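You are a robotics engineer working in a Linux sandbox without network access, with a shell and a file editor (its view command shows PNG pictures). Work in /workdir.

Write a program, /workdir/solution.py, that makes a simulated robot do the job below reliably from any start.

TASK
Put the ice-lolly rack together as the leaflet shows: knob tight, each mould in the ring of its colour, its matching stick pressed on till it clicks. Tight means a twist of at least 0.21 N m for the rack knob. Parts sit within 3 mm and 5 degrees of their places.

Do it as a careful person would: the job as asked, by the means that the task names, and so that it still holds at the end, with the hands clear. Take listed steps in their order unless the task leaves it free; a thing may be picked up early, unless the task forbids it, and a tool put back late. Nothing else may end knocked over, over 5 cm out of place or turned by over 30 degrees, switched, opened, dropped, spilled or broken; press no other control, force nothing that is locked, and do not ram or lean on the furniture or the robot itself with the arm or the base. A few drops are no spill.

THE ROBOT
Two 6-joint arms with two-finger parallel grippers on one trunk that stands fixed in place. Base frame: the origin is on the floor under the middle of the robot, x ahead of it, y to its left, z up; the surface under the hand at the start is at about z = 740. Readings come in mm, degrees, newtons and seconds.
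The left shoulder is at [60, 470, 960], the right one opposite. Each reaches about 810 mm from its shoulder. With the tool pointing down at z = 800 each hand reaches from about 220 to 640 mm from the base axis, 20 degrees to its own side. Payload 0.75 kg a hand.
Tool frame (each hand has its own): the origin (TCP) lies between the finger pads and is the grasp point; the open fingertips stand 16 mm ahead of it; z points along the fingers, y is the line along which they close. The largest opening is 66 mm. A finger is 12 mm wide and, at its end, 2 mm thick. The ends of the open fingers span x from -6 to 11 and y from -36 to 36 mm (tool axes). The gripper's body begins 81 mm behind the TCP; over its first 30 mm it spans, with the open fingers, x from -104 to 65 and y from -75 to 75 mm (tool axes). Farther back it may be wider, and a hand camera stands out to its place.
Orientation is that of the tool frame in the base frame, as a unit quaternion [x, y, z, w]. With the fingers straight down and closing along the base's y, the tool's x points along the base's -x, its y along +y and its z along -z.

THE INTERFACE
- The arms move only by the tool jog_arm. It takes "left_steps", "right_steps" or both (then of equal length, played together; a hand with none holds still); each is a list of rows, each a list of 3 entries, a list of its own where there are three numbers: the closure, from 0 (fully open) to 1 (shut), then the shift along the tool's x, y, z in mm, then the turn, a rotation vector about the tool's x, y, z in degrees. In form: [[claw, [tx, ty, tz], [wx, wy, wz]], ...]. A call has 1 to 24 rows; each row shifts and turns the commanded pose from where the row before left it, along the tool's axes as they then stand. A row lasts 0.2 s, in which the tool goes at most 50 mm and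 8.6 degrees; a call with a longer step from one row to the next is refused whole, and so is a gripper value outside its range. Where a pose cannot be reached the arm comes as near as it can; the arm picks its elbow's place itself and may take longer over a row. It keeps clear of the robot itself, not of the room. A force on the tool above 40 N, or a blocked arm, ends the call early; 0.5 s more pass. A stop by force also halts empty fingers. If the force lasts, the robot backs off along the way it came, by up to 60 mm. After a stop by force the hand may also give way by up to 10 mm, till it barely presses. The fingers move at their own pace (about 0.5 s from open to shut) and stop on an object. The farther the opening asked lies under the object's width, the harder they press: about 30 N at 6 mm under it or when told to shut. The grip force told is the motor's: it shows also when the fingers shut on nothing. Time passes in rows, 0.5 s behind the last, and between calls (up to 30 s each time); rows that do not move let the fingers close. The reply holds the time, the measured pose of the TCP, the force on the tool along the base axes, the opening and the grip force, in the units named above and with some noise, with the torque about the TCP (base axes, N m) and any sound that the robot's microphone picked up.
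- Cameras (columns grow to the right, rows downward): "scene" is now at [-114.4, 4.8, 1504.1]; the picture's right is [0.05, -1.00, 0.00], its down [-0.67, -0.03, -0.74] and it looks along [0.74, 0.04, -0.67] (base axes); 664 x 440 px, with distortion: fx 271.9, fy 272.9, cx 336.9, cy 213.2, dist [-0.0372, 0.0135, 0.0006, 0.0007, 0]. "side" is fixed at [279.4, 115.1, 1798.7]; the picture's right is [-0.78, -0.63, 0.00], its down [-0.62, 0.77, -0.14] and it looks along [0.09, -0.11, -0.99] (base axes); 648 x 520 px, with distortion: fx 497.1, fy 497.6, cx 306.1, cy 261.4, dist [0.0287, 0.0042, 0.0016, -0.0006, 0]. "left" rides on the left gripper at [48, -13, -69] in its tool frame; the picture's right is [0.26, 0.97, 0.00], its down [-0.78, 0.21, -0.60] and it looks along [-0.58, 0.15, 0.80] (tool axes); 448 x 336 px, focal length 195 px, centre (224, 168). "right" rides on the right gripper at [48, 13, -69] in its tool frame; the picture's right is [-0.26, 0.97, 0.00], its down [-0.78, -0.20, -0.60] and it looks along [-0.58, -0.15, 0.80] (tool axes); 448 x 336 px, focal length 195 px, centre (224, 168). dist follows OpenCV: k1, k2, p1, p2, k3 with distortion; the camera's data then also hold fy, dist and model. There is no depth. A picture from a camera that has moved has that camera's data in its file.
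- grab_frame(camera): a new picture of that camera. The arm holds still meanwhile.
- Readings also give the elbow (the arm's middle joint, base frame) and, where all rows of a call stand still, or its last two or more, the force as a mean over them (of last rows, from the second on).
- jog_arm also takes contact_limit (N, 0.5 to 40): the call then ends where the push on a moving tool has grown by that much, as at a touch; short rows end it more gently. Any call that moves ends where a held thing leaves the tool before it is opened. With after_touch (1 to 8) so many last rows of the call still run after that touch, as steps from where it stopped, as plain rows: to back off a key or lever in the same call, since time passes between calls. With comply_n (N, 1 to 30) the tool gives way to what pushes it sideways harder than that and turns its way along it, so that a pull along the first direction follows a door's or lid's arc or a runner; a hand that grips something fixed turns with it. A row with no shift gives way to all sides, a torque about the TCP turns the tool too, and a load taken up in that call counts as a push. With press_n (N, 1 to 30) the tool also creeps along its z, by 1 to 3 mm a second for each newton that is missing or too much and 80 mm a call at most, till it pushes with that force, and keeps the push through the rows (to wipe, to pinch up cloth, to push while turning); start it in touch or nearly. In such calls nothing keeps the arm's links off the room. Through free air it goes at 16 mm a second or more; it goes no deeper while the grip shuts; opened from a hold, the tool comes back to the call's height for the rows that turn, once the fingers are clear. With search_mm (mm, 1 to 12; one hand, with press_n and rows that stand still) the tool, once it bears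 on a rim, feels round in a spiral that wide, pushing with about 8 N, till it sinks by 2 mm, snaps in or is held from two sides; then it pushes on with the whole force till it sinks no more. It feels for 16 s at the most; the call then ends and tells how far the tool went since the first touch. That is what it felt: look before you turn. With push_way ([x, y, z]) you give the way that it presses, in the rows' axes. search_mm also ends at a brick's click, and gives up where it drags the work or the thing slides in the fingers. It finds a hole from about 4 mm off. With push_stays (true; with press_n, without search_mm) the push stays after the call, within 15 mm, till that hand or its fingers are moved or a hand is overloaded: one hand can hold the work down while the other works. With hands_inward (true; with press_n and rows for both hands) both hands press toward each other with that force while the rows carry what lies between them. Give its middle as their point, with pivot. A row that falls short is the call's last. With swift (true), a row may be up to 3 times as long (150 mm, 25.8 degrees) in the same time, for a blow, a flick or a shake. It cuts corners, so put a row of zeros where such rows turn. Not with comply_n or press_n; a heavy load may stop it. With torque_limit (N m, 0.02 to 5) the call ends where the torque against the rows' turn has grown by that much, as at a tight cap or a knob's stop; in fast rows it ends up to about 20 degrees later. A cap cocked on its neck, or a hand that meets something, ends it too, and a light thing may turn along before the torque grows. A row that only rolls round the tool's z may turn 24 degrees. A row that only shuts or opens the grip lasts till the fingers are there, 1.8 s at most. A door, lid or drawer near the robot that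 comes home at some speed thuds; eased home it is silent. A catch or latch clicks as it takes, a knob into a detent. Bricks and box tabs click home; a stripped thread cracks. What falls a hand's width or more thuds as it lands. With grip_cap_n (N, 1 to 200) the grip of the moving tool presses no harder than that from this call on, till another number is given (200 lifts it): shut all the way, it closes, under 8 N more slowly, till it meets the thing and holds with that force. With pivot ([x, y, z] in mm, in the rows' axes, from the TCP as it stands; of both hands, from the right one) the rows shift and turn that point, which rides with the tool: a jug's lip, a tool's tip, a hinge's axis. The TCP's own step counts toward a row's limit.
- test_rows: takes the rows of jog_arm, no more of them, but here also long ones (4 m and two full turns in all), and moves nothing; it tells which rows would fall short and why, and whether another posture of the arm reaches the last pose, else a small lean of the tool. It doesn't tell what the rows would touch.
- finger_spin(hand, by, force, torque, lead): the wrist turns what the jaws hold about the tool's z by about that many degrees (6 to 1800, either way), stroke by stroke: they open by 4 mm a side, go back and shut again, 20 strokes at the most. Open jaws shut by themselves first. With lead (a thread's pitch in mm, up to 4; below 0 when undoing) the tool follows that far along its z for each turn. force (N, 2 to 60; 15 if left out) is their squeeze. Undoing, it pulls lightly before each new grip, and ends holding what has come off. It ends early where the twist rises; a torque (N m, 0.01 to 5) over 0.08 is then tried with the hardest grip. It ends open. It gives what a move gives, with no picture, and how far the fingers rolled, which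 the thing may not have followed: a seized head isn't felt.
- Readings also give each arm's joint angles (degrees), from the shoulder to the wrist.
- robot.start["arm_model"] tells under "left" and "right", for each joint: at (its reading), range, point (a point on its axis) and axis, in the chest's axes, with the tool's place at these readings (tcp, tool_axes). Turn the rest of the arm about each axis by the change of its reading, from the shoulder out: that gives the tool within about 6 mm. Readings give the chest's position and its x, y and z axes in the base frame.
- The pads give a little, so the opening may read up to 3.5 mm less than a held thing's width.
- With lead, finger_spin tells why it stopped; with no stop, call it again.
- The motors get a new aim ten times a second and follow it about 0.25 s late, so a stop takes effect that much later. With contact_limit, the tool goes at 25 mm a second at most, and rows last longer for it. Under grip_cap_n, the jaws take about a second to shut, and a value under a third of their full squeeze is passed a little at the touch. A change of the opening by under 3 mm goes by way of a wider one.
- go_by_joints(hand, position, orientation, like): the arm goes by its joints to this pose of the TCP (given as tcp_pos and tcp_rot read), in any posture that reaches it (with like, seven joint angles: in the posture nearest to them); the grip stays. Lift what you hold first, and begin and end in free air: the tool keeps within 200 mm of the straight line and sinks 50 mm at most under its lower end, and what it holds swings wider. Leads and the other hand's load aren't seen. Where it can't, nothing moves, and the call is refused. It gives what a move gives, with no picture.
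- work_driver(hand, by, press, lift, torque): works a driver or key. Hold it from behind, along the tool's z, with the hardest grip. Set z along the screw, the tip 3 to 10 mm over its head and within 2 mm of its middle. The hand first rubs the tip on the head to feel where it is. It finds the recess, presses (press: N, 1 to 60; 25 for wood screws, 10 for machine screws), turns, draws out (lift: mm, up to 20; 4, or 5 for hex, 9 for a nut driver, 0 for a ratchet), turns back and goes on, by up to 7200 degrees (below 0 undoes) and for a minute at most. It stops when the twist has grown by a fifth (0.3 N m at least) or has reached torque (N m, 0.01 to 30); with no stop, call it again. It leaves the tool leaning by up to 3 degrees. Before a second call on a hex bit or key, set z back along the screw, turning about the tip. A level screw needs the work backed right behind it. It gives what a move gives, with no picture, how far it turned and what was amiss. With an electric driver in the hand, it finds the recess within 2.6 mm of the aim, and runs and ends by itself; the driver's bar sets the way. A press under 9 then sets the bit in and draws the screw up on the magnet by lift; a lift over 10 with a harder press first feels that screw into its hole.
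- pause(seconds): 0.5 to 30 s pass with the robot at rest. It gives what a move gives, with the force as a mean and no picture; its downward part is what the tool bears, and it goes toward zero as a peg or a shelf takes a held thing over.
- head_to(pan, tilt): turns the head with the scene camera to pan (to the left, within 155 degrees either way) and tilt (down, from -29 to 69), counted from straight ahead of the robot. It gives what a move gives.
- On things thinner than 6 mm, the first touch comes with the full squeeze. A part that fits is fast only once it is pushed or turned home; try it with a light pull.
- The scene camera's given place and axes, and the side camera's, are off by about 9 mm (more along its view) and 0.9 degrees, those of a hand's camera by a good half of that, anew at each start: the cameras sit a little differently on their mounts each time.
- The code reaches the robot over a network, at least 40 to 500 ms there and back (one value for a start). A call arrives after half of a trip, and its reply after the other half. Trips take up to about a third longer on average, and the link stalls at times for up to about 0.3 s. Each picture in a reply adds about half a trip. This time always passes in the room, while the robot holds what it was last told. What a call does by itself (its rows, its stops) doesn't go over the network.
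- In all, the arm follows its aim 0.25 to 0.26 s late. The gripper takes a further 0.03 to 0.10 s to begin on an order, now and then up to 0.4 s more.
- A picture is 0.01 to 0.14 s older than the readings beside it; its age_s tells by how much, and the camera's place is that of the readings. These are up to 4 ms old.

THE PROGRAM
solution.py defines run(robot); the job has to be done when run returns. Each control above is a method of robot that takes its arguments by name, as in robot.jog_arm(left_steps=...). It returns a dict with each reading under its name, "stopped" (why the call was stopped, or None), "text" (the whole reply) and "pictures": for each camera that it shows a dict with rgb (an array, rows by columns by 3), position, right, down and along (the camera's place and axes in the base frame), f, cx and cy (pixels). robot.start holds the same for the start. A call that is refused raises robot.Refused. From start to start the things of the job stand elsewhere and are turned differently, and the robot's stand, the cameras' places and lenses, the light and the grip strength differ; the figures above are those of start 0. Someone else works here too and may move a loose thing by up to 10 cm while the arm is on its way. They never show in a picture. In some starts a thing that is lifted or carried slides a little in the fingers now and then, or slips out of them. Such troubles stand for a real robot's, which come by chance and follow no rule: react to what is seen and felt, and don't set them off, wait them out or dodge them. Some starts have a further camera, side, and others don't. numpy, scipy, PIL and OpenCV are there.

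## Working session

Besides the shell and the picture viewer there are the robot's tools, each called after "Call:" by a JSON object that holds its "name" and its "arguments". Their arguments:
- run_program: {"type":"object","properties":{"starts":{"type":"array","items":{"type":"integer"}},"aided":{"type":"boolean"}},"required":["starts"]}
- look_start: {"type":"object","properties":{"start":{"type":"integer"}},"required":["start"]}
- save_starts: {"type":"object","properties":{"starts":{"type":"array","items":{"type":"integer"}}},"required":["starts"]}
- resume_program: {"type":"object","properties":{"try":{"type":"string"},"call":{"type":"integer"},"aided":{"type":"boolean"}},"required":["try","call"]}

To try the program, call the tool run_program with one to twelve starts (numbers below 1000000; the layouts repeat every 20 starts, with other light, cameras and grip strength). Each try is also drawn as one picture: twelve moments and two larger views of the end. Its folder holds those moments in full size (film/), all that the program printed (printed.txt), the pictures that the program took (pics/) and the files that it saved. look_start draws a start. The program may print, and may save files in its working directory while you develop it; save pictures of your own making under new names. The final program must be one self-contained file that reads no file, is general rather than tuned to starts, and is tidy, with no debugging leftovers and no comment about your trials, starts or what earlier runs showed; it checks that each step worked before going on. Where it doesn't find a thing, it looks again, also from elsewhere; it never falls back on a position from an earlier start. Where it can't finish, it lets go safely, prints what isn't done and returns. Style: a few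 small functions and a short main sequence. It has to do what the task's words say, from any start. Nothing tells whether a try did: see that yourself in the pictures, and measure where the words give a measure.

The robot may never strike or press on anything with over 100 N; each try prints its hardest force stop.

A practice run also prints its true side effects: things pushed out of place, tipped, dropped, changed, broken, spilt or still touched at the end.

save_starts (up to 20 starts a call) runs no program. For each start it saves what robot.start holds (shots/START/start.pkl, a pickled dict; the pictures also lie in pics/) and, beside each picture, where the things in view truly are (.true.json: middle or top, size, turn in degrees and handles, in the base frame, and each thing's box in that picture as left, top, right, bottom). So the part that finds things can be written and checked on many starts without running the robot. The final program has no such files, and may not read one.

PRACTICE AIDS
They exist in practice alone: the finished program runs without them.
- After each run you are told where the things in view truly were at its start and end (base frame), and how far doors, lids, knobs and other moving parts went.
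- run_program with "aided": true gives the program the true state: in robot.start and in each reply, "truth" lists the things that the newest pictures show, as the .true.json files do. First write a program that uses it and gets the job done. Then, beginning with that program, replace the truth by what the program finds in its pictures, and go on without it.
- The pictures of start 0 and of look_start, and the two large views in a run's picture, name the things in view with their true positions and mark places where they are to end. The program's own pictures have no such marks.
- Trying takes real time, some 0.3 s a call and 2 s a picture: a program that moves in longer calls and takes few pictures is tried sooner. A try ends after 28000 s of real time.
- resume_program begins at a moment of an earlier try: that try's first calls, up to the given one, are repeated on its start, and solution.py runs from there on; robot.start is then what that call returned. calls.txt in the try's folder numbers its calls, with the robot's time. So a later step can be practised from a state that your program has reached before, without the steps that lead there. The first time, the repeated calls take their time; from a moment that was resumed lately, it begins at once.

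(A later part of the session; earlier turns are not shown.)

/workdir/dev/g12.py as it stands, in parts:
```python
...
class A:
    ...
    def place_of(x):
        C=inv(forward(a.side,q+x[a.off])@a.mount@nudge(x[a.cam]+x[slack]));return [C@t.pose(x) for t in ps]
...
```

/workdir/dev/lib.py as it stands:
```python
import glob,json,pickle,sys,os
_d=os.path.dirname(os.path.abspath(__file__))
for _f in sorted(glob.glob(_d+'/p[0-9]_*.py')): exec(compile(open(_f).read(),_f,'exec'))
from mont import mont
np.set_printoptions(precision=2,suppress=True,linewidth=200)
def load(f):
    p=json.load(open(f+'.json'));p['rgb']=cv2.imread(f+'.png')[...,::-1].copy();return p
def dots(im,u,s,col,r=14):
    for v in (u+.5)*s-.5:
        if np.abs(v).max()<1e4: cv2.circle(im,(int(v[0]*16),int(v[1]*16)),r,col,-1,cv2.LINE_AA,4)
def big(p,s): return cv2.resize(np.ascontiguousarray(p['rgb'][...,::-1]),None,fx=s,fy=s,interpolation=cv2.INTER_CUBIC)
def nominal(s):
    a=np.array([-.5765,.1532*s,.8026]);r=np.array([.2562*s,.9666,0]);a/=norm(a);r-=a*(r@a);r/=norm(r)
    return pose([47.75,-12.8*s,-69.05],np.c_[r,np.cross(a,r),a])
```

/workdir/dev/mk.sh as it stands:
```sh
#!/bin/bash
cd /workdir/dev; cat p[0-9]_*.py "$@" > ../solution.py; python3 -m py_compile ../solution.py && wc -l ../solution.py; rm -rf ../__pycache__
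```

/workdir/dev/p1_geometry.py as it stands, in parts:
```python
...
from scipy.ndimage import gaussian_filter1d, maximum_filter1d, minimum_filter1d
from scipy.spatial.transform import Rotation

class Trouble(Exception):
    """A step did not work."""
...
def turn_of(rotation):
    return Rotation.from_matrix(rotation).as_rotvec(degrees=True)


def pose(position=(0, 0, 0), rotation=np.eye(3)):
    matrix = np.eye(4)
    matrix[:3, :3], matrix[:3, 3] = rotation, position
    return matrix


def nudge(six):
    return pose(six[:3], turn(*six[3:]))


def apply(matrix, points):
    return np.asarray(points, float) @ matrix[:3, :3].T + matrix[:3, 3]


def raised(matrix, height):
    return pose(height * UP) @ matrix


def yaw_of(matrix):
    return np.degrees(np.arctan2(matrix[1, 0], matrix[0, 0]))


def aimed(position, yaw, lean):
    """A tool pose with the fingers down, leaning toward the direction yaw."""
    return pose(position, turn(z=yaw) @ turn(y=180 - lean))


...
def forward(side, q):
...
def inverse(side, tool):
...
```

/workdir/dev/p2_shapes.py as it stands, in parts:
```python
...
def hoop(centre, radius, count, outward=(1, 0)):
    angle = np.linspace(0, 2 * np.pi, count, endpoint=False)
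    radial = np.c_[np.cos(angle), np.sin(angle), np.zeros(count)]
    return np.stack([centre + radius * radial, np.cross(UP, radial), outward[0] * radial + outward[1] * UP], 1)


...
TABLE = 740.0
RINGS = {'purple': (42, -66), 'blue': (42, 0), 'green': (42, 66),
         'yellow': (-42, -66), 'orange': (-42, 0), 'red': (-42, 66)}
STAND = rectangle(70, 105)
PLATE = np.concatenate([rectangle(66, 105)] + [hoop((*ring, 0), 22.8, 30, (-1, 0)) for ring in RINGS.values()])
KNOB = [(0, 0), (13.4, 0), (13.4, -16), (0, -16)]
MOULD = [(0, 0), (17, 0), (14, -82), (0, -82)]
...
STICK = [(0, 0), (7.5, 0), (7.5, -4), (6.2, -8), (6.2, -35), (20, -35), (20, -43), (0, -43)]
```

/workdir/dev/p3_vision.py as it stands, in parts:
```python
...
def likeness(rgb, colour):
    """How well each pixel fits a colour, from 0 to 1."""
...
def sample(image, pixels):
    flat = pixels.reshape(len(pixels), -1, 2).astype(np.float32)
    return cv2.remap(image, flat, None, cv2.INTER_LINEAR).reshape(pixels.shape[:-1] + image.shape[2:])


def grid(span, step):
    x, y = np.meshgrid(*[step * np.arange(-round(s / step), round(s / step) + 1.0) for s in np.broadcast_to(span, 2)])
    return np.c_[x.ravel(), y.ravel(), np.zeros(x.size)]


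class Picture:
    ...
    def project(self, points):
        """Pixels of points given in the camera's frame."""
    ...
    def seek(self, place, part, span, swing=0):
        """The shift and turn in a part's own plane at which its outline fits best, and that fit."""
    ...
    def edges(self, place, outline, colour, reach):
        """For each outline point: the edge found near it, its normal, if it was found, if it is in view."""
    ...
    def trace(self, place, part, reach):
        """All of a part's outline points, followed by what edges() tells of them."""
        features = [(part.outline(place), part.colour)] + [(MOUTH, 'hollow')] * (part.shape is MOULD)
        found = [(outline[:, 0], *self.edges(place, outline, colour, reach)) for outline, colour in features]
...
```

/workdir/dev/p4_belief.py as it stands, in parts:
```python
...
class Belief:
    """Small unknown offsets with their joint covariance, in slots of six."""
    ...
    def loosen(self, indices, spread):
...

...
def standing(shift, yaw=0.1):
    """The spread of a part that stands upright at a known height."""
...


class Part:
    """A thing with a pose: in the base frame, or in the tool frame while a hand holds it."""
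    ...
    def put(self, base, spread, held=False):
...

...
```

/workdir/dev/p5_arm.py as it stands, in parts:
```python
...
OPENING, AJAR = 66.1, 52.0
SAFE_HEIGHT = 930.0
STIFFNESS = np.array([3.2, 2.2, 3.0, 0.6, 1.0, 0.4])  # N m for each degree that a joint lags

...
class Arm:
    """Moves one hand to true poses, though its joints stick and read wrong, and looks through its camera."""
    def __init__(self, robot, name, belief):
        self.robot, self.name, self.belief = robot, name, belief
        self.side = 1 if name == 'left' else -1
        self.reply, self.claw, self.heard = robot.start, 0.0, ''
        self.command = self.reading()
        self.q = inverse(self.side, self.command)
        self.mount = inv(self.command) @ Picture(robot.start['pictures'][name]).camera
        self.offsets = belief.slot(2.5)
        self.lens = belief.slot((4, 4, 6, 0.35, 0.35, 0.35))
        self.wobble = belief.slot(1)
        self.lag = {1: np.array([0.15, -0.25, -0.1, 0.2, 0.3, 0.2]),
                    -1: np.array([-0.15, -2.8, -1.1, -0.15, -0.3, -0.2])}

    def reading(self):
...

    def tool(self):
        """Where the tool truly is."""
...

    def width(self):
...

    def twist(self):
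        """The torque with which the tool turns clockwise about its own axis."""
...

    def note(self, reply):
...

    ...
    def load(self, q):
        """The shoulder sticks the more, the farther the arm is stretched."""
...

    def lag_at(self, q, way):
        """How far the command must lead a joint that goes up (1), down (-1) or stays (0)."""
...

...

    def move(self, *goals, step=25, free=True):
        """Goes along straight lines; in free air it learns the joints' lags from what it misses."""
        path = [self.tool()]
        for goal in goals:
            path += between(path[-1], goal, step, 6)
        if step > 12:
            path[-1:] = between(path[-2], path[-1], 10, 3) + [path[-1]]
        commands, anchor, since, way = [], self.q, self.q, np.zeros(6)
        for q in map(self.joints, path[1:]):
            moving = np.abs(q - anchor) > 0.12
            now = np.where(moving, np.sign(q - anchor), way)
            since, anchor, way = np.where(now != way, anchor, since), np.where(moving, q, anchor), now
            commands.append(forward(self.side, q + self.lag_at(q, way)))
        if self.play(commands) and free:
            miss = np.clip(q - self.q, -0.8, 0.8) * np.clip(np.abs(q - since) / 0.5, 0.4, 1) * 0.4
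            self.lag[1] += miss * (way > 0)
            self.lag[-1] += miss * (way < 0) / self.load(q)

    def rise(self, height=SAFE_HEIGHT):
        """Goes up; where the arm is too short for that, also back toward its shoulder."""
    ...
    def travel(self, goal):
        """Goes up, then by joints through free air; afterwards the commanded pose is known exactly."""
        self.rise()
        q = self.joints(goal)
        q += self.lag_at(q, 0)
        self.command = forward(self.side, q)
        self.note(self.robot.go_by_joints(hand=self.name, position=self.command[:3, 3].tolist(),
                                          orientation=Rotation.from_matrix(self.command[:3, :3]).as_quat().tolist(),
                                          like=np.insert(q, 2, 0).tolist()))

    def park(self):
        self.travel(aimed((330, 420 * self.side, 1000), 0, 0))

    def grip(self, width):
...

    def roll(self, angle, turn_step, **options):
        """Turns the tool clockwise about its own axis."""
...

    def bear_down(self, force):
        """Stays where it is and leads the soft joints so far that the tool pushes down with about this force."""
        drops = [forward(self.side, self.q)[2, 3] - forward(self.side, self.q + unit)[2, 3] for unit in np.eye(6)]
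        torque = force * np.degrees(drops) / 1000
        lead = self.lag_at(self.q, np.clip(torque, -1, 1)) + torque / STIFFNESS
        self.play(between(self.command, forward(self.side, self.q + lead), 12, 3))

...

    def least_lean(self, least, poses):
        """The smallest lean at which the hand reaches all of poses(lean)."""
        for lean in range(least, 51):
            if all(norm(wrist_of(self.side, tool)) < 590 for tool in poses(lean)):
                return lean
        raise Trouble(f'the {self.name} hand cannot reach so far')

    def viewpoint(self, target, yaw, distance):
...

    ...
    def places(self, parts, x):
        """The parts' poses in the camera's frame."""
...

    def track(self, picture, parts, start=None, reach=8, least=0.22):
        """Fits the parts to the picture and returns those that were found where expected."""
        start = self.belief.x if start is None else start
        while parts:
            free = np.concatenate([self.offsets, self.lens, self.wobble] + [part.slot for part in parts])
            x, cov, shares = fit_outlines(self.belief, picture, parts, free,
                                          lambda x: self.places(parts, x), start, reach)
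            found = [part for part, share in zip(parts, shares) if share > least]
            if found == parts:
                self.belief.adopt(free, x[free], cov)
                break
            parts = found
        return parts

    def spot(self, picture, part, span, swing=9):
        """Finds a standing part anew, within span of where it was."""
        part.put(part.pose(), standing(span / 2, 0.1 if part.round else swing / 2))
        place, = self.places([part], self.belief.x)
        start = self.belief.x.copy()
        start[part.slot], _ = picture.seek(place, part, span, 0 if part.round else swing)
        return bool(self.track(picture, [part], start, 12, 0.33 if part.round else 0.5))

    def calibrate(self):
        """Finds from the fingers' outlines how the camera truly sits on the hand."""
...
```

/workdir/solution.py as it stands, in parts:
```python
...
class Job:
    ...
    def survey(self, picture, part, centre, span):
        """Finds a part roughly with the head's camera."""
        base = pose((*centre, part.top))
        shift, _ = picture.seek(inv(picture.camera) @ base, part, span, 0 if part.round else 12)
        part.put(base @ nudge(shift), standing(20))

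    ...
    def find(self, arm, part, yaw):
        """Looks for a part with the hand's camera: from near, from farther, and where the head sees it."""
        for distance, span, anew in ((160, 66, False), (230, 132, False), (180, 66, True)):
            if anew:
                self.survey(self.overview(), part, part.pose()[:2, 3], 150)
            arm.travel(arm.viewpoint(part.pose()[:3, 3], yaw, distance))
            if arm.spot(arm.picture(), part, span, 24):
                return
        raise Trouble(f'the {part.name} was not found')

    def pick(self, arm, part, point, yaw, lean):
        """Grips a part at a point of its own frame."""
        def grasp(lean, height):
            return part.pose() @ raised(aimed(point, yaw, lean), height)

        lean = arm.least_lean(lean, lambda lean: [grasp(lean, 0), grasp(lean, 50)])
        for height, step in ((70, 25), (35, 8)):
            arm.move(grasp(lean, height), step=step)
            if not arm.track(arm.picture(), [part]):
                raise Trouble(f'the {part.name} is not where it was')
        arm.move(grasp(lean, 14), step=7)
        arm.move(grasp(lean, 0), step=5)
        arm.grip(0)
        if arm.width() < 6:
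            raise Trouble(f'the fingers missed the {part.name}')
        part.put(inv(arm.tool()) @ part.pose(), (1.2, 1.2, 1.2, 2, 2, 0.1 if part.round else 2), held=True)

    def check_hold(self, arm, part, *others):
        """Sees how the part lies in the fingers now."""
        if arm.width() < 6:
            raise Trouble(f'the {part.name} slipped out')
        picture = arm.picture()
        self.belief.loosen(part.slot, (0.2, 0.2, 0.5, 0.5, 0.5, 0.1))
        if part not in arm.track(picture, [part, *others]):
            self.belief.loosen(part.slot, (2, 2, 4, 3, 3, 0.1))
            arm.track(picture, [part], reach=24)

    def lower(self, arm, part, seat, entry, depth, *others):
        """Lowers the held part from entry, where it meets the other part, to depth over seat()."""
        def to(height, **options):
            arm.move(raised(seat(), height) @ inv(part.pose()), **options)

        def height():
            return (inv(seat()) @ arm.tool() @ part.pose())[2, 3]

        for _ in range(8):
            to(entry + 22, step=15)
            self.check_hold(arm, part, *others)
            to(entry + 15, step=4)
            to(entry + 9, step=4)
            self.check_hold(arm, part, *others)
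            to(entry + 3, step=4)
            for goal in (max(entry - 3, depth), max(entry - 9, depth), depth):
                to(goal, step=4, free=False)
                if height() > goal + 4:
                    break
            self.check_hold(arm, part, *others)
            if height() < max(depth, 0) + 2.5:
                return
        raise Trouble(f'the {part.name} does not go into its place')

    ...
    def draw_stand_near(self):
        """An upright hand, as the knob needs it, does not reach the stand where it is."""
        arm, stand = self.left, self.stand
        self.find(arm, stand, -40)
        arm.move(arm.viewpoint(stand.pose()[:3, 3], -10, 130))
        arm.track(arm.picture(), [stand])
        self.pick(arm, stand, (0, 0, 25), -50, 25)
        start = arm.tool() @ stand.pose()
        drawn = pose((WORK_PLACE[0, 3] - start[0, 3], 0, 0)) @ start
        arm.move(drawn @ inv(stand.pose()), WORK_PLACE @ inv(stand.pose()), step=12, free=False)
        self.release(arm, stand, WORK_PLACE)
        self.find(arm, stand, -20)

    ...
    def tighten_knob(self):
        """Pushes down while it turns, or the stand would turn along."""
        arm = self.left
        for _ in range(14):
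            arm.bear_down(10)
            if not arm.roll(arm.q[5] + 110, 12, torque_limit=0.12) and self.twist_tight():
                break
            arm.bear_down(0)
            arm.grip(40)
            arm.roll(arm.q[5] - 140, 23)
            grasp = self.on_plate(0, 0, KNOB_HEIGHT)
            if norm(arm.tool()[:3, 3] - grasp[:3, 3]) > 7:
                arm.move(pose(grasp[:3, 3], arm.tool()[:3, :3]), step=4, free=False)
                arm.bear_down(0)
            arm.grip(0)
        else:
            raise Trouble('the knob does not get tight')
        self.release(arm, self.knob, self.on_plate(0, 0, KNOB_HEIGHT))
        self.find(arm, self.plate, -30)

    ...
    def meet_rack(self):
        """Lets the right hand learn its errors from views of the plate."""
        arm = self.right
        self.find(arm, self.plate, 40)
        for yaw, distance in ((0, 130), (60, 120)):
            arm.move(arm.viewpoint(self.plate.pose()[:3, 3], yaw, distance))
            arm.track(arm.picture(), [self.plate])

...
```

```bash
cd /workdir/dev; cat > ed.py <<'E'
def sub(f,*pairs):
    s=open(f).read()
    for a,b in pairs:
        assert s.count(a)==1,(f,a,s.count(a))
        s=s.replace(a,b)
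    open(f,'w').write(s)
def cut(f,a,b,new):
    s=open(f).read();i=s.index(a);j=s.index(b,i) if b else len(s)
    open(f,'w').write(s[:i]+new+s[j:])
E
python3 - <<'E'
from ed import *
sub('p1_geometry.py',("from scipy.spatial","from scipy.optimize import linear_sum_assignment\nfrom scipy.spatial"))
cut('p2_shapes.py',"RINGS = {","STAND = ","RINGS = [(x, y) for x in (42, -42) for y in (-66, 0, 66)]\n")
sub('p2_shapes.py',("RINGS.values()","RINGS"))
sub('p5_arm.py',("[3.2, 2.2, 3.0, 0.6, 1.0, 0.4]","[3.2, 2.8, 4.0, 0.6, 1.0, 0.4]"),
("""                self.command = self.reading()
                return False""","""                self.command = forward(self.side, self.q + self.lag_at(self.q, 0))
                return False"""),
("""    def move(self, *goals, step=25, free=True):
        \"\"\"Goes along straight lines; in free air it learns the joints' lags from what it misses.\"\"\"""",
"""    def give(self, q):
        \"\"\"How far the soft joints give way while the tool pushes down with one newton.\"\"\"
        drops = [forward(self.side, q)[2, 3] - forward(self.side, q + unit)[2, 3] for unit in np.eye(6)]
        return np.degrees(drops) / 1000 / STIFFNESS

    def move(self, *goals, step=25, free=True, push=0):
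        \"\"\"Goes along straight lines; in free air it learns the joints' lags from what it misses.\"\"\""""),
("""            commands.append(forward(self.side, q + self.lag_at(q, way)))""","""            if push:
                way[1] = 1
            commands.append(forward(self.side, q + self.lag_at(q, way) + push * self.give(q)))"""),
("""        q += self.lag_at(q, 0)
        self.command = forward(self.side, q)
        self.note(self.robot.go_by_joints(hand=self.name, position=self.command[:3, 3].tolist(),
                                          orientation=Rotation.from_matrix(self.command[:3, :3]).as_quat().tolist(),
                                          like=np.insert(q, 2, 0).tolist()))
""","""        q += self.lag_at(q, 0)
        command = forward(self.side, q)
        self.note(self.robot.go_by_joints(hand=self.name, position=command[:3, 3].tolist(),
                                          orientation=Rotation.from_matrix(command[:3, :3]).as_quat().tolist(),
                                          like=np.insert(q, 2, 0).tolist()))
        self.command = command
"""),
("fit_outlines(self.belief, picture, parts, free,","fit_outlines(self.belief, picture, free, parts,"),
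("""    def spot(self""","""    def follow(self, picture, part, changes):
        \"\"\"Gives a part that one of the changes which puts most of its outline on edges.\"\"\"
        place, = self.places([part], self.belief.x)
        best = max(changes, key=lambda change: picture.trace(place @ nudge(change), part, 2)[3].mean())
        self.belief.x[part.slot] += best
        self.belief.loosen(part.slot, best)

    def spot(self"""))
cut('p5_arm.py',"    def bear_down","    def least_lean",'''    def bear_down(self, force):
        self.move(self.tool(), step=5, free=False, push=force)

''')
E
cat > p6_task.py <<'E'


# ---------------------------------------------------------------- handling

class Hands:
    """Finding, picking up and setting down."""

    def __init__(self, robot):
        self.robot, self.belief = robot, Belief()
        self.left, self.right = Arm(robot, 'left', self.belief), Arm(robot, 'right', self.belief)
        self.loads = {}  # for an arm that carries: the part and where it was taken from

    def overview(self):
        for arm in (self.left, self.right):
            arm.park()
        self.robot.head_to(pan=0, tilt=50)
        return Picture(self.robot.grab_frame(camera='scene')['pictures']['scene'])

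    def survey(self, picture, part, centre, span):
        """Finds a part roughly with the head's camera."""
        base = pose((*centre, part.top))
        shift, _ = picture.seek(inv(picture.camera) @ base, part, span, 0 if part.round else 12)
        part.put(base @ nudge(shift), standing(20))

    def find(self, arm, part, yaw):
        """Looks for a part with the hand's camera: from near, from farther, and where the head sees it."""
        for distance, span, anew in ((160, 66, False), (230, 132, False), (180, 66, True)):
            if anew:
                self.survey(self.overview(), part, part.pose()[:2, 3], 150)
            arm.travel(arm.viewpoint(part.pose()[:3, 3], yaw, distance))
            if arm.spot(arm.picture(), part, span, 24):
                return
        raise Trouble(f'the {part.name} was not found')

    def pick(self, arm, part, point, yaw, lean):
        """Grips a part at a point of its own frame."""
        def grasp(lean, height):
            return part.pose() @ raised(aimed(point, yaw, lean), height)

        lean = arm.least_lean(lean, lambda lean: [grasp(lean, 0), grasp(lean, 50)])
        for height, step in ((70, 25), (35, 8)):
            arm.move(grasp(lean, height), step=step)
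            if not arm.track(arm.picture(), [part]):
                raise Trouble(f'the {part.name} is not where it was')
        arm.move(grasp(lean, 14), step=7)
        arm.move(grasp(lean, 0), step=5)
        arm.grip(0)
        if arm.width() < 6:
            raise Trouble(f'the fingers missed the {part.name}')
        self.loads[arm] = part, part.pose()
        part.put(inv(arm.tool()) @ part.pose(), (1.2, 1.2, 1.2, 2, 2, 0.1 if part.round else 2), held=True)

    def carry(self, arm, part, place, **options):
        arm.move(place @ inv(part.pose()), **options)
        if arm.width() < 6:
            raise Trouble(f'the {part.name} slipped out')

    def height(self, arm, part, place):
        return (inv(place) @ arm.tool() @ part.pose())[2, 3]

    def check_hold(self, arm, part, *others):
        """Sees how the part lies in the fingers now, and where the others are."""
        if arm.width() < 6:
            raise Trouble(f'the {part.name} slipped out')
        picture = arm.picture()
        self.belief.loosen(part.slot, (0.3, 0.3, 0.5, 0.7, 0.7, 0.1))
        if part.name != 'knob':
            arm.follow(picture, part, [np.array([0, 0, -slide, 0, 0, 0]) for slide in (0, -2, *range(2, 20, 2))])
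        seen = arm.track(picture, [part, *others])
        if part not in seen:
            self.belief.loosen(part.slot, (2, 2, 4, 3, 3, 0.1))
            arm.track(picture, [part], reach=24)
        for other in others:
            if other not in seen:
                raise Trouble(f'the {other.name} is not where it was')

    def lower(self, arm, part, seat, entry, depth, other):
        """Lowers the held part from entry, where it meets the other part, to depth over seat()."""
        for _ in range(8):
            for heights, step in (([22], 15), ([15, 9], 4)):
                for height in heights:
                    self.carry(arm, part, raised(seat(), entry + height), step=step)
                self.check_hold(arm, part, other)
            self.carry(arm, part, raised(seat(), entry + 3), step=4)
            for goal in sorted({max(entry - 3, depth), max(entry - 9, depth), depth}, reverse=True):
                self.carry(arm, part, raised(seat(), goal), step=4, free=False)
                if self.height(arm, part, seat()) > goal + 4:
                    break
            self.check_hold(arm, part, other)
            if self.height(arm, part, seat()) < max(depth, 0) + 2.5 + entry / 10:
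                return
        raise Trouble(f'the {part.name} does not go into its place')

    def release(self, arm, part, place):
        arm.bear_down(0)
        arm.grip(AJAR)
        self.loads.pop(arm, None)
        part.put(place, standing(2, 0.1 if part.round else 2))
        arm.move(raised(arm.tool(), 45), step=10, free=False)

    def let_go(self, arm):
        """Takes a part that is still in the fingers back to where it was, opens and rises."""
        part, source = self.loads.pop(arm, (None, None))
        if part and arm.width() > 6:
            arm.rise(970)
            for height, step in ((100, 20), (55, 10), (25, 4), (2, 4)):
                arm.move(raised(source, height) @ inv(part.pose()), step=step, free=False)
            self.release(arm, part, source)
        elif part:
            part.put(pose((*arm.tool()[:2, 3], part.top)), standing(50))
        arm.bear_down(0)
        arm.grip(AJAR)
        arm.rise()

    def attempt(self, step, *arguments):
        """Runs a step till it works, four times at the most."""
        for _ in range(4):
            try:
                step(*arguments)
                return True
            except (Trouble, self.robot.Refused) as trouble:
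                print(f'{step.__name__}: {trouble}')
            for arm in (self.left, self.right):
                self.let_go(arm)
        return False


# ---------------------------------------------------------------- the job

COLOURS = ('red', 'orange', 'yellow', 'green', 'blue', 'purple')
BASE_TOP, PLATE_RISE, KNOB_HEIGHT, STUD_RISE = 752.0, 43.0, 38.0, 13.0
MOULD_RISE, STICK_RISE = 39.0, 75.5  # their tops above the plate
WORK_PLACE = pose((300, -25, BASE_TOP))


class Job(Hands):
    def __init__(self, robot):
        super().__init__(robot)
        self.stand = Part(self.belief, 'stand', 'white', STAND, BASE_TOP)
        self.plate = Part(self.belief, 'plate', 'white', PLATE, 773)
        self.knob = Part(self.belief, 'knob', 'teal', KNOB, 786)
        self.moulds = {colour: Part(self.belief, colour + ' mould', colour, MOULD, 830) for colour in COLOURS}
        self.sticks = {colour: Part(self.belief, colour + ' stick', colour, STICK, 852) for colour in COLOURS}
        self.rings = {}

    def on_plate(self, x, y, rise):
        return pose(apply(self.plate.pose(), (x, y, rise)))

    def seat(self, part):
        return self.on_plate(*self.rings[part.colour], MOULD_RISE if part.shape is MOULD else STICK_RISE)

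    def prepare(self):
        picture = self.overview()
        for arm in (self.left, self.right):
            arm.calibrate()
        self.survey(picture, self.stand, (490, 0), (120, 120))
        self.survey(picture, self.plate, (620, 220), (100, 140))
        self.survey(picture, self.knob, (620, 90), (70, 140))
        for colour in COLOURS:
            self.survey(picture, self.moulds[colour], (470, 240), (140, 170))
            self.survey(picture, self.sticks[colour], (500, -270), (140, 190))

    def draw_stand_near(self):
        """An upright hand, as the knob needs it, does not reach the stand where it is."""
        arm, stand = self.left, self.stand
        self.find(arm, stand, -40)
        arm.move(arm.viewpoint(stand.pose()[:3, 3], -10, 130))
        arm.track(arm.picture(), [stand])
        self.pick(arm, stand, (0, 0, 25), -50, 25)
        start = self.loads.pop(arm)[1]
        drawn = pose((WORK_PLACE[0, 3] - start[0, 3], 0, 0)) @ start
        arm.move(drawn @ inv(stand.pose()), WORK_PLACE @ inv(stand.pose()), step=12, free=False)
        self.release(arm, stand, WORK_PLACE)
        self.find(arm, stand, -20)
        if norm(stand.pose()[:3, 3] - WORK_PLACE[:3, 3]) > 25:
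            raise Trouble('the stand did not come along')

    def fit_plate(self):
        arm, plate, stand = self.left, self.plate, self.stand

        def seat():
            return raised(stand.pose(), PLATE_RISE)

        self.find(arm, plate, 0)
        self.pick(arm, plate, (-42, 33, 6), 0, 5)
        arm.move(raised(arm.tool(), 20), step=6, free=False)
        self.check_hold(arm, plate)
        arm.rise(885)
        self.carry(arm, plate, raised(seat(), 85), step=18)
        self.check_hold(arm, plate, stand)
        self.lower(arm, plate, seat, STUD_RISE, -2, stand)
        self.release(arm, plate, seat())
        if not arm.track(arm.picture(), [plate]):
            raise Trouble('the plate does not lie on the stand')

    def start_knob(self):
        """The hand reaches the knob only leaning, so it stands it on the plate and grips it anew."""
        arm, knob = self.left, self.knob

        def aside():
            return self.on_plate(0, 45, KNOB_HEIGHT)

        self.find(arm, knob, -52)
        self.pick(arm, knob, (0, 0, -7), -52, 25)
        arm.move(raised(arm.tool(), 30), step=8, free=False)
        arm.rise(905)
        self.carry(arm, knob, raised(aside(), 80), step=20)
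        self.lower(arm, knob, aside, 0, -2, self.plate)
        self.release(arm, knob, aside())
        self.pick(arm, knob, (0, 0, -3), -52, 0)
        arm.move(raised(arm.tool(), 35), step=8, free=False)
        self.lower(arm, knob, lambda: self.on_plate(0, 0, KNOB_HEIGHT), STUD_RISE, 5.5, self.plate)
        self.loads.pop(arm)

    def grip_knob(self):
        """Takes a new grip on the knob with the wrist turned back."""
        arm = self.left
        arm.bear_down(0)
        arm.grip(44)
        arm.move(raised(arm.tool(), 14), step=7, free=False)
        arm.roll(arm.q[5] - 140, 23)
        self.belief.loosen(self.plate.slot, (2, 2, 0, 0, 0, 3))
        picture = arm.picture()
        if not arm.track(picture, [self.plate], reach=14) and not arm.spot(picture, self.plate, 33, 45):
            raise Trouble('the plate is not where it was')
        grasp = self.on_plate(0, 0, KNOB_HEIGHT - 2) @ aimed((0, 0, 0), yaw_of(arm.tool()) + 180, 0)
        arm.move(raised(grasp, 7), step=4)
        arm.move(grasp, step=4)
        arm.grip(0)

    def turn_knob(self, angle, turn_step, **options):
        ran = self.left.roll(angle, turn_step, **options)
        if not 20 < self.left.width() < 32:
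            raise Trouble('the fingers are off the knob')
        return ran

    def tighten_knob(self):
        """Pushes down while it turns, or the stand would turn along."""
        arm, idle = self.left, []
        if arm.claw < 1:
            self.find(arm, self.plate, -52)
            arm.move(self.on_plate(0, 0, KNOB_HEIGHT + 10) @ aimed((0, 0, 0), -52, 0), step=12)
            self.grip_knob()
        for _ in range(16):
            arm.bear_down(8)
            if self.turn_knob(arm.q[5] + 110, 12, torque_limit=0.12):
                idle.append(arm.twist())
            elif self.twist_to(max(np.median(idle or [0.1]), 0.06) + 0.27):
                self.release(arm, self.knob, self.on_plate(0, 0, KNOB_HEIGHT))
                return
            self.grip_knob()
        raise Trouble('the knob does not get tight')

    def twist_to(self, torque):
        """Turns the seated knob on in small steps and tells whether the twist got that high."""
        arm, twists = self.left, [0]
        arm.bear_down(14)
        while len(twists) < 8 and arm.q[5] > -160 and min(twists[-2:]) < torque:
            self.turn_knob(7, 1.3)
            twists.append(arm.twist())
        return min(twists[-2:]) >= torque

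    def read_rings(self):
        arm = self.left
        self.find(arm, self.plate, -30)
        picture = arm.picture()
        place, = arm.places([self.plate], self.belief.x)
        pixels = picture.project(apply(place, [hoop((*ring, 0), 20.5, 24)[:, 0] for ring in RINGS]))
        fits = np.stack([sample(likeness(picture.rgb, colour), pixels).mean(1) for colour in COLOURS], 1)
        rings, colours = linear_sum_assignment(-fits)
        if np.sort(fits[rings, colours])[1] < 0.15:
            raise Trouble('the colours of the rings cannot be told')
        self.rings = {COLOURS[colour]: RINGS[ring] for ring, colour in zip(rings, colours)}

    def grasp_for(self, arm, part):
        """Point, yaw and lean of a grasp with which the hand also reaches the part's ring."""
        yaw, above = -40 * arm.side, raised(self.seat(part), 95)
        return (0, 0, -12.5), yaw, arm.least_lean(20, lambda lean: [above @ aimed((0, 0, 0), yaw, lean)])

    def stands_upright(self, arm, part):
        picture = arm.picture()
        if not arm.track(picture, [self.plate]):
            raise Trouble('the plate is not where it was')
        part.put(self.seat(part), (2, 2, 1, 1.5, 1.5, 0.1))
        lever = np.radians(part.pose()[2, 3] - self.plate.pose()[2, 3])
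        arm.follow(picture, part, [np.array([lever * y, -lever * x, 0, x, y, 0])
                                   for x, y, _ in sorted(grid(12, 2).tolist(), key=norm)])
        if not arm.track(picture, [part]):
            raise Trouble(f'the {part.name} is not in its ring')
        return norm((inv(self.seat(part)) @ part.pose())[:2, 3]) < 2.2 + 1.2 * lever

    def straighten(self, arm, part):
        """A mould can stay leaning in its ring; then it is lifted a little and set down again."""
        for _ in range(4):
            if self.stands_upright(arm, part):
                return
            self.pick(arm, part, *self.grasp_for(arm, part))
            self.loads.pop(arm)
            self.carry(arm, part, raised(self.seat(part), 12), step=3, free=False)
            self.check_hold(arm, part, self.plate)
            for height in (6, 1.5):
                self.carry(arm, part, raised(self.seat(part), height), step=3, free=False)
            self.release(arm, part, self.seat(part))
        raise Trouble(f'the {part.name} does not stand upright')

    def fit_mould(self, colour):
        arm, mould = self.left, self.moulds[colour]
        self.find(arm, mould, -40)
        self.pick(arm, mould, *self.grasp_for(arm, mould))
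        arm.move(raised(arm.tool(), 25), step=7, free=False)
        self.check_hold(arm, mould)
        arm.rise(920)
        self.carry(arm, mould, raised(self.seat(mould), 95))
        self.lower(arm, mould, lambda: self.seat(mould), PLATE_RISE, 1.5, self.plate)
        self.release(arm, mould, self.seat(mould))
        self.straighten(arm, mould)

    def meet_rack(self):
        """Lets the right hand learn its errors from views of the plate."""
        arm = self.right
        self.left.park()
        self.find(arm, self.plate, 40)
        for yaw, distance in ((0, 130), (60, 120)):
            arm.move(arm.viewpoint(self.plate.pose()[:3, 3], yaw, distance))
            arm.track(arm.picture(), [self.plate])

    def press_home(self, arm, stick, seat):
        """Pushes the stick down its mould, the harder the less it sinks, till it clicks."""
        arm.heard, force = '', 0
        while 'snap' not in arm.heard and 'click' not in arm.heard:
            if force > 26:
                raise Trouble(f'the {stick.name} does not click')
            goal = max(self.height(arm, stick, seat) - 6, 0)
            self.carry(arm, stick, raised(seat, goal), step=3, free=False, push=force)
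            if goal == 0 or self.height(arm, stick, seat) > goal + 2.5:
                force += 3

    def fit_stick(self, colour):
        arm, stick, mould = self.right, self.sticks[colour], self.moulds[colour]

        def seat():
            return raised(mould.pose(), STICK_RISE - MOULD_RISE)

        self.find(arm, stick, 40)
        self.pick(arm, stick, *self.grasp_for(arm, stick))
        arm.move(raised(arm.tool(), 55), step=7, free=False)
        self.check_hold(arm, stick)
        arm.rise(970)
        self.carry(arm, stick, raised(self.seat(stick), 112))
        self.check_hold(arm, stick, self.plate)
        self.carry(arm, stick, raised(self.seat(stick), 70), step=10)
        self.check_hold(arm, stick, self.plate)
        mould.put(self.seat(mould), standing(1.5))
        for height in (56, 38):
            self.carry(arm, stick, raised(seat(), height), step=5)
            self.check_hold(arm, stick, mould, self.plate)
        self.loads.pop(arm)
        self.carry(arm, stick, raised(seat(), 30), step=4)
        self.press_home(arm, stick, seat())
        self.release(arm, stick, self.seat(stick))
        self.straighten(arm, stick)


def run(robot):
    job = Job(robot)
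    for step in (job.prepare, job.draw_stand_near, job.fit_plate, job.start_knob, job.tighten_knob, job.read_rings):
        if not job.attempt(step):
            return
    moulds = [colour for colour in job.rings if job.attempt(job.fit_mould, colour)]
    job.attempt(job.meet_rack)
    sticks = [colour for colour in moulds if job.attempt(job.fit_stick, colour)]
    print(len(moulds), len(sticks))
    job.overview()
E
cat > dbg.py <<'E'

# ================= development only
import pickle as _pk, os as _os
np.set_printoptions(precision=1,suppress=True,linewidth=200)
_LOG=open('log.txt','w');_N=[0];_REC=[];_TRUTH={};_DYN=[]
def log(*a): print(f'[{_N[0]}]',*a,file=_LOG,flush=True)
class _Robot:
    def __init__(s,r): s._r=r;s.start=r.start;s.Refused=r.Refused
    def __getattr__(s,n):
        f=getattr(s._r,n)
        def g(**k):
            _N[0]+=1
            o=f(**k)
            ex=[l for l in o['text'].split('\n') if not l.startswith(('left_','right_','chest','head ','head:','head,','clock','left joints allow','right joints allow','truth','stops so far'))]
            op={a:b for a,b in k.items() if 'steps' not in a and a not in('position','orientation','like','push_way','hand','pan','tilt')}
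            h='right' if 'right_steps' in k or k.get('hand')=='right' else 'left'
            if n!='grab_frame' and (ex or o['stopped'] or op): log('!',n,op,ex,o.get(h+'_tcp_pos'),'F',o.get(h+'_wrist_force'),'T',o.get(h+'_ft_torque'),'w',o.get(h+'_grip_width'),'q6',o.get(h+'_joint angles',[0])[-1],'t',o['clock'])
            if n=='grab_frame':
                d=o['pictures'][k['camera']];cv2.imwrite(f'r{_N[0]:03d}.png',np.ascontiguousarray(d['rgb'][...,::-1]))
                _pk.dump({a:b for a,b in d.items() if a!='rgb'},open(f'c{_N[0]:03d}.pkl','wb'))
            t=o.get('truth')
            if t:
                for a in (t['things'] if isinstance(t,dict) else t): _TRUTH[a['name']]=a
                _pk.dump(t,open(f't{_N[0]:03d}.pkl','wb'))
            return o
        return g
def _dots(im,u,s,col,r=14):
    for v in (u+.5)*s-.5:
        if np.abs(v).max()<1e4: cv2.circle(im,(int(v[0]*16),int(v[1]*16)),r,col,-1,cv2.LINE_AA,4)
_fit=fit_outlines
def fit_outlines(belief,picture,free,parts,place_of,start,reach):
    b0=place_of(belief.x)
    x,cov,sh=_fit(belief,picture,free,parts,place_of,start,reach)
    im=cv2.resize(np.ascontiguousarray(picture.data['rgb'][...,::-1]),None,fx=1.5,fy=1.5,interpolation=cv2.INTER_CUBIC)
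    pl=place_of(x)
    for t,p in zip(parts,pl):
        o,e,n,g,v=picture.trace(p,t,2);u=picture.project(apply(p,o));_dots(im,u[g],1.5,(0,255,0));_dots(im,u[~g],1.5,(0,0,255))
    k=0
    while _os.path.exists(f'o{_N[0]:03d}_{k}.jpg'): k+=1
    cv2.imwrite(f'o{_N[0]:03d}_{k}.jpg',im)
    _REC.append(dict(n=_N[0],k=k,data={a:b for a,b in picture.data.items() if a!='rgb'},parts=[(t.name,t.colour,t.held,p,q) for t,p,q in zip(parts,b0,pl)],shares=sh))
    log('fit',*[f'{t.name}{"*" if t.held else ""} {s:.2f} d{(inv(a)@b)[:3,3]} at{t.pose(x)[:3,3]}{turn_of(t.pose(x)[:3,:3]) if not t.round else t.pose(x)[:3,2]*57.3};' for t,s,a,b in zip(parts,sh,b0,pl)])
    return x,cov,sh
def _after(cls,name,fn):
    old=getattr(cls,name)
    def new(s,*a,**k):
        r=old(s,*a,**k);fn(s,r,*a,**k);return r
    new.__name__=name;setattr(cls,name,new)
def _m(s,r,*g,**k):
    t=s.tool();log(s.name[0],'move',g[-1][:3,3],'push%g'%k['push'] if k.get('push') else '','err',t[:3,3]-g[-1][:3,3],turn_of(t[:3,:3]@g[-1][:3,:3].T),'F',s.reply[s.name+'_wrist_force'],'w',s.width(),'t',s.reply['clock'])
    _DYN.append((_N[0],s.side,s.q,inverse(s.side,s.command),s.reply[s.name+'_wrist_force'],s.reply[s.name+'_ft_torque'],k.get('push',0)))
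_after(Arm,'move',_m)
_after(Arm,'grip',lambda s,r,w:log(s.name[0],'grip',w,s.width(),s.reply[s.name+'_grip_force'],s.tool()[:3,3]))
_after(Arm,'twist',lambda s,r:log('twist',round(r,2),'F',s.reply[s.name+'_wrist_force'],s.q[5].round(1)))
_after(Job,'stands_upright',lambda s,r,a,p:(log('UPRIGHT',r,p.name,(inv(s.seat(p))@p.pose())[:3,3]),tr(p.name.replace(' ',' lolly '))))
_after(Job,'read_rings',lambda s,r:log('RINGS',s.rings))
Arm.__getstate__=lambda s:{k:v for k,v in s.__dict__.items() if k not in('robot',)}
def _parts(j): return [j.stand,j.plate,j.knob,*j.moulds.values(),*j.sticks.values()]
def checkpoint(job):
    st=dict(n=_N[0],x=job.belief.x,cov=job.belief.cov,used=job.belief.used,parts={p.name:{k:v for k,v in p.__dict__.items() if k not in('belief','shape')} for p in _parts(job)},
        arms=[{k:v for k,v in a.__dict__.items() if k not in('robot','belief','reply','heard')} for a in(job.left,job.right)],
        replies=[{k:v for k,v in a.reply.items() if k not in('pictures','truth')} for a in(job.left,job.right)],rings=job.rings,start=job.robot.start0,
        loads={a.name:(p.name,s) for a,(p,s) in job.loads.items()})
    _pk.dump(st,open(f'ck{_N[0]:03d}.pkl','wb'));_pk.dump(_REC,open('rec.pkl','wb'));_pk.dump(_DYN,open('dyn.pkl','wb'))
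def restore(robot,f):
    st=_pk.load(open(f,'rb'));robot.start=robot.start0=st['start'];job=Job(robot);_N[0]=st['n']
    job.belief.x[:]=st['x'];job.belief.cov[:]=st['cov'];job.belief.used=st['used'];job.rings=st['rings']
    for p in _parts(job): p.__dict__.update(st['parts'][p.name])
    for a,d,r in zip((job.left,job.right),st['arms'],st['replies']): a.__dict__.update(d);a.reply=r
    for a,(n,s) in st['loads'].items(): job.loads[getattr(job,a)]=[p for p in _parts(job) if p.name==n][0],s
    return job
def tr(*names):
    for n in names:
        for k,t in _TRUTH.items():
            if n in k: log('TRUTH',k,t['centre'],t['yaw'],t['tilt'])
_att=Hands.attempt
def _a(s,step,*a):
    def st(*a):
        checkpoint(s);log('=== STEP',step.__name__,*a)
        try: step(*a)
        except Exception as e: log('TROUBLE',repr(e));checkpoint(s);raise
    st.__name__=step.__name__
    r=_att(s,st,*a);tr(*([a[0]+' lolly '] if a else ['stand','rack plate','knob']));return r
Hands.attempt=_a
_run=run
def run(robot):
    r=_Robot(robot);r.start0={k:v for k,v in robot.start.items() if k!='truth'}
    try: _run(r)
    except Exception:
        import traceback;log(traceback.format_exc());print(traceback.format_exc()[-120:])
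    finally: _pk.dump(_REC,open('rec.pkl','wb'));_pk.dump(_DYN,open('dyn.pkl','wb'));log('END')
E
./mk.sh dbg.py
cat > c5.py <<'E'
from lib import *
for run,n in (('013_start6',183),('013_start10',173)):
    r=[r for r in pickle.load(open(f'/workdir/runs/{run}/rec.pkl','rb')) if r['n']==n][0]
    pic=Picture(dict(r['data'],rgb=cv2.imread(f'/workdir/runs/{run}/r{n:03d}.png')[...,::-1]));place=r['parts'][0][4]
    pixels = pic.project(apply(place, [hoop((*ring, 0), 20.5, 24)[:, 0] for ring in RINGS]))
    print(np.stack([sample(likeness(pic.rgb, colour), pixels).mean(1) for colour in COLOURS], 1))
print(aimed((0,0,0),30,0),yaw_of(aimed((0,0,0),30,0)))
E
python3 c5.py
```

```text
1007 ../solution.py
[[0.   0.   0.   0.   0.   0.77]
 [0.   0.   0.   0.   0.79 0.  ]
 [0.   0.   0.   0.98 0.   0.  ]
 [0.   0.   1.   0.   0.   0.  ]
 [0.   1.   0.   0.   0.   0.  ]
 [0.57 0.   0.   0.   0.   0.  ]]
[[0.   0.   0.   0.   0.   0.92]
 [0.   0.   0.   0.   0.75 0.  ]
 [0.   0.   0.   1.   0.   0.  ]
 [0.   0.   1.   0.   0.   0.  ]
 [0.   1.   0.   0.   0.   0.  ]
 [0.71 0.   0.   0.   0.   0.  ]]
[[-0.87 -0.5   0.    0.  ]
 [-0.5   0.87  0.    0.  ]
 [-0.    0.   -1.    0.  ]
 [ 0.    0.    0.    1.  ]] -150.0
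```

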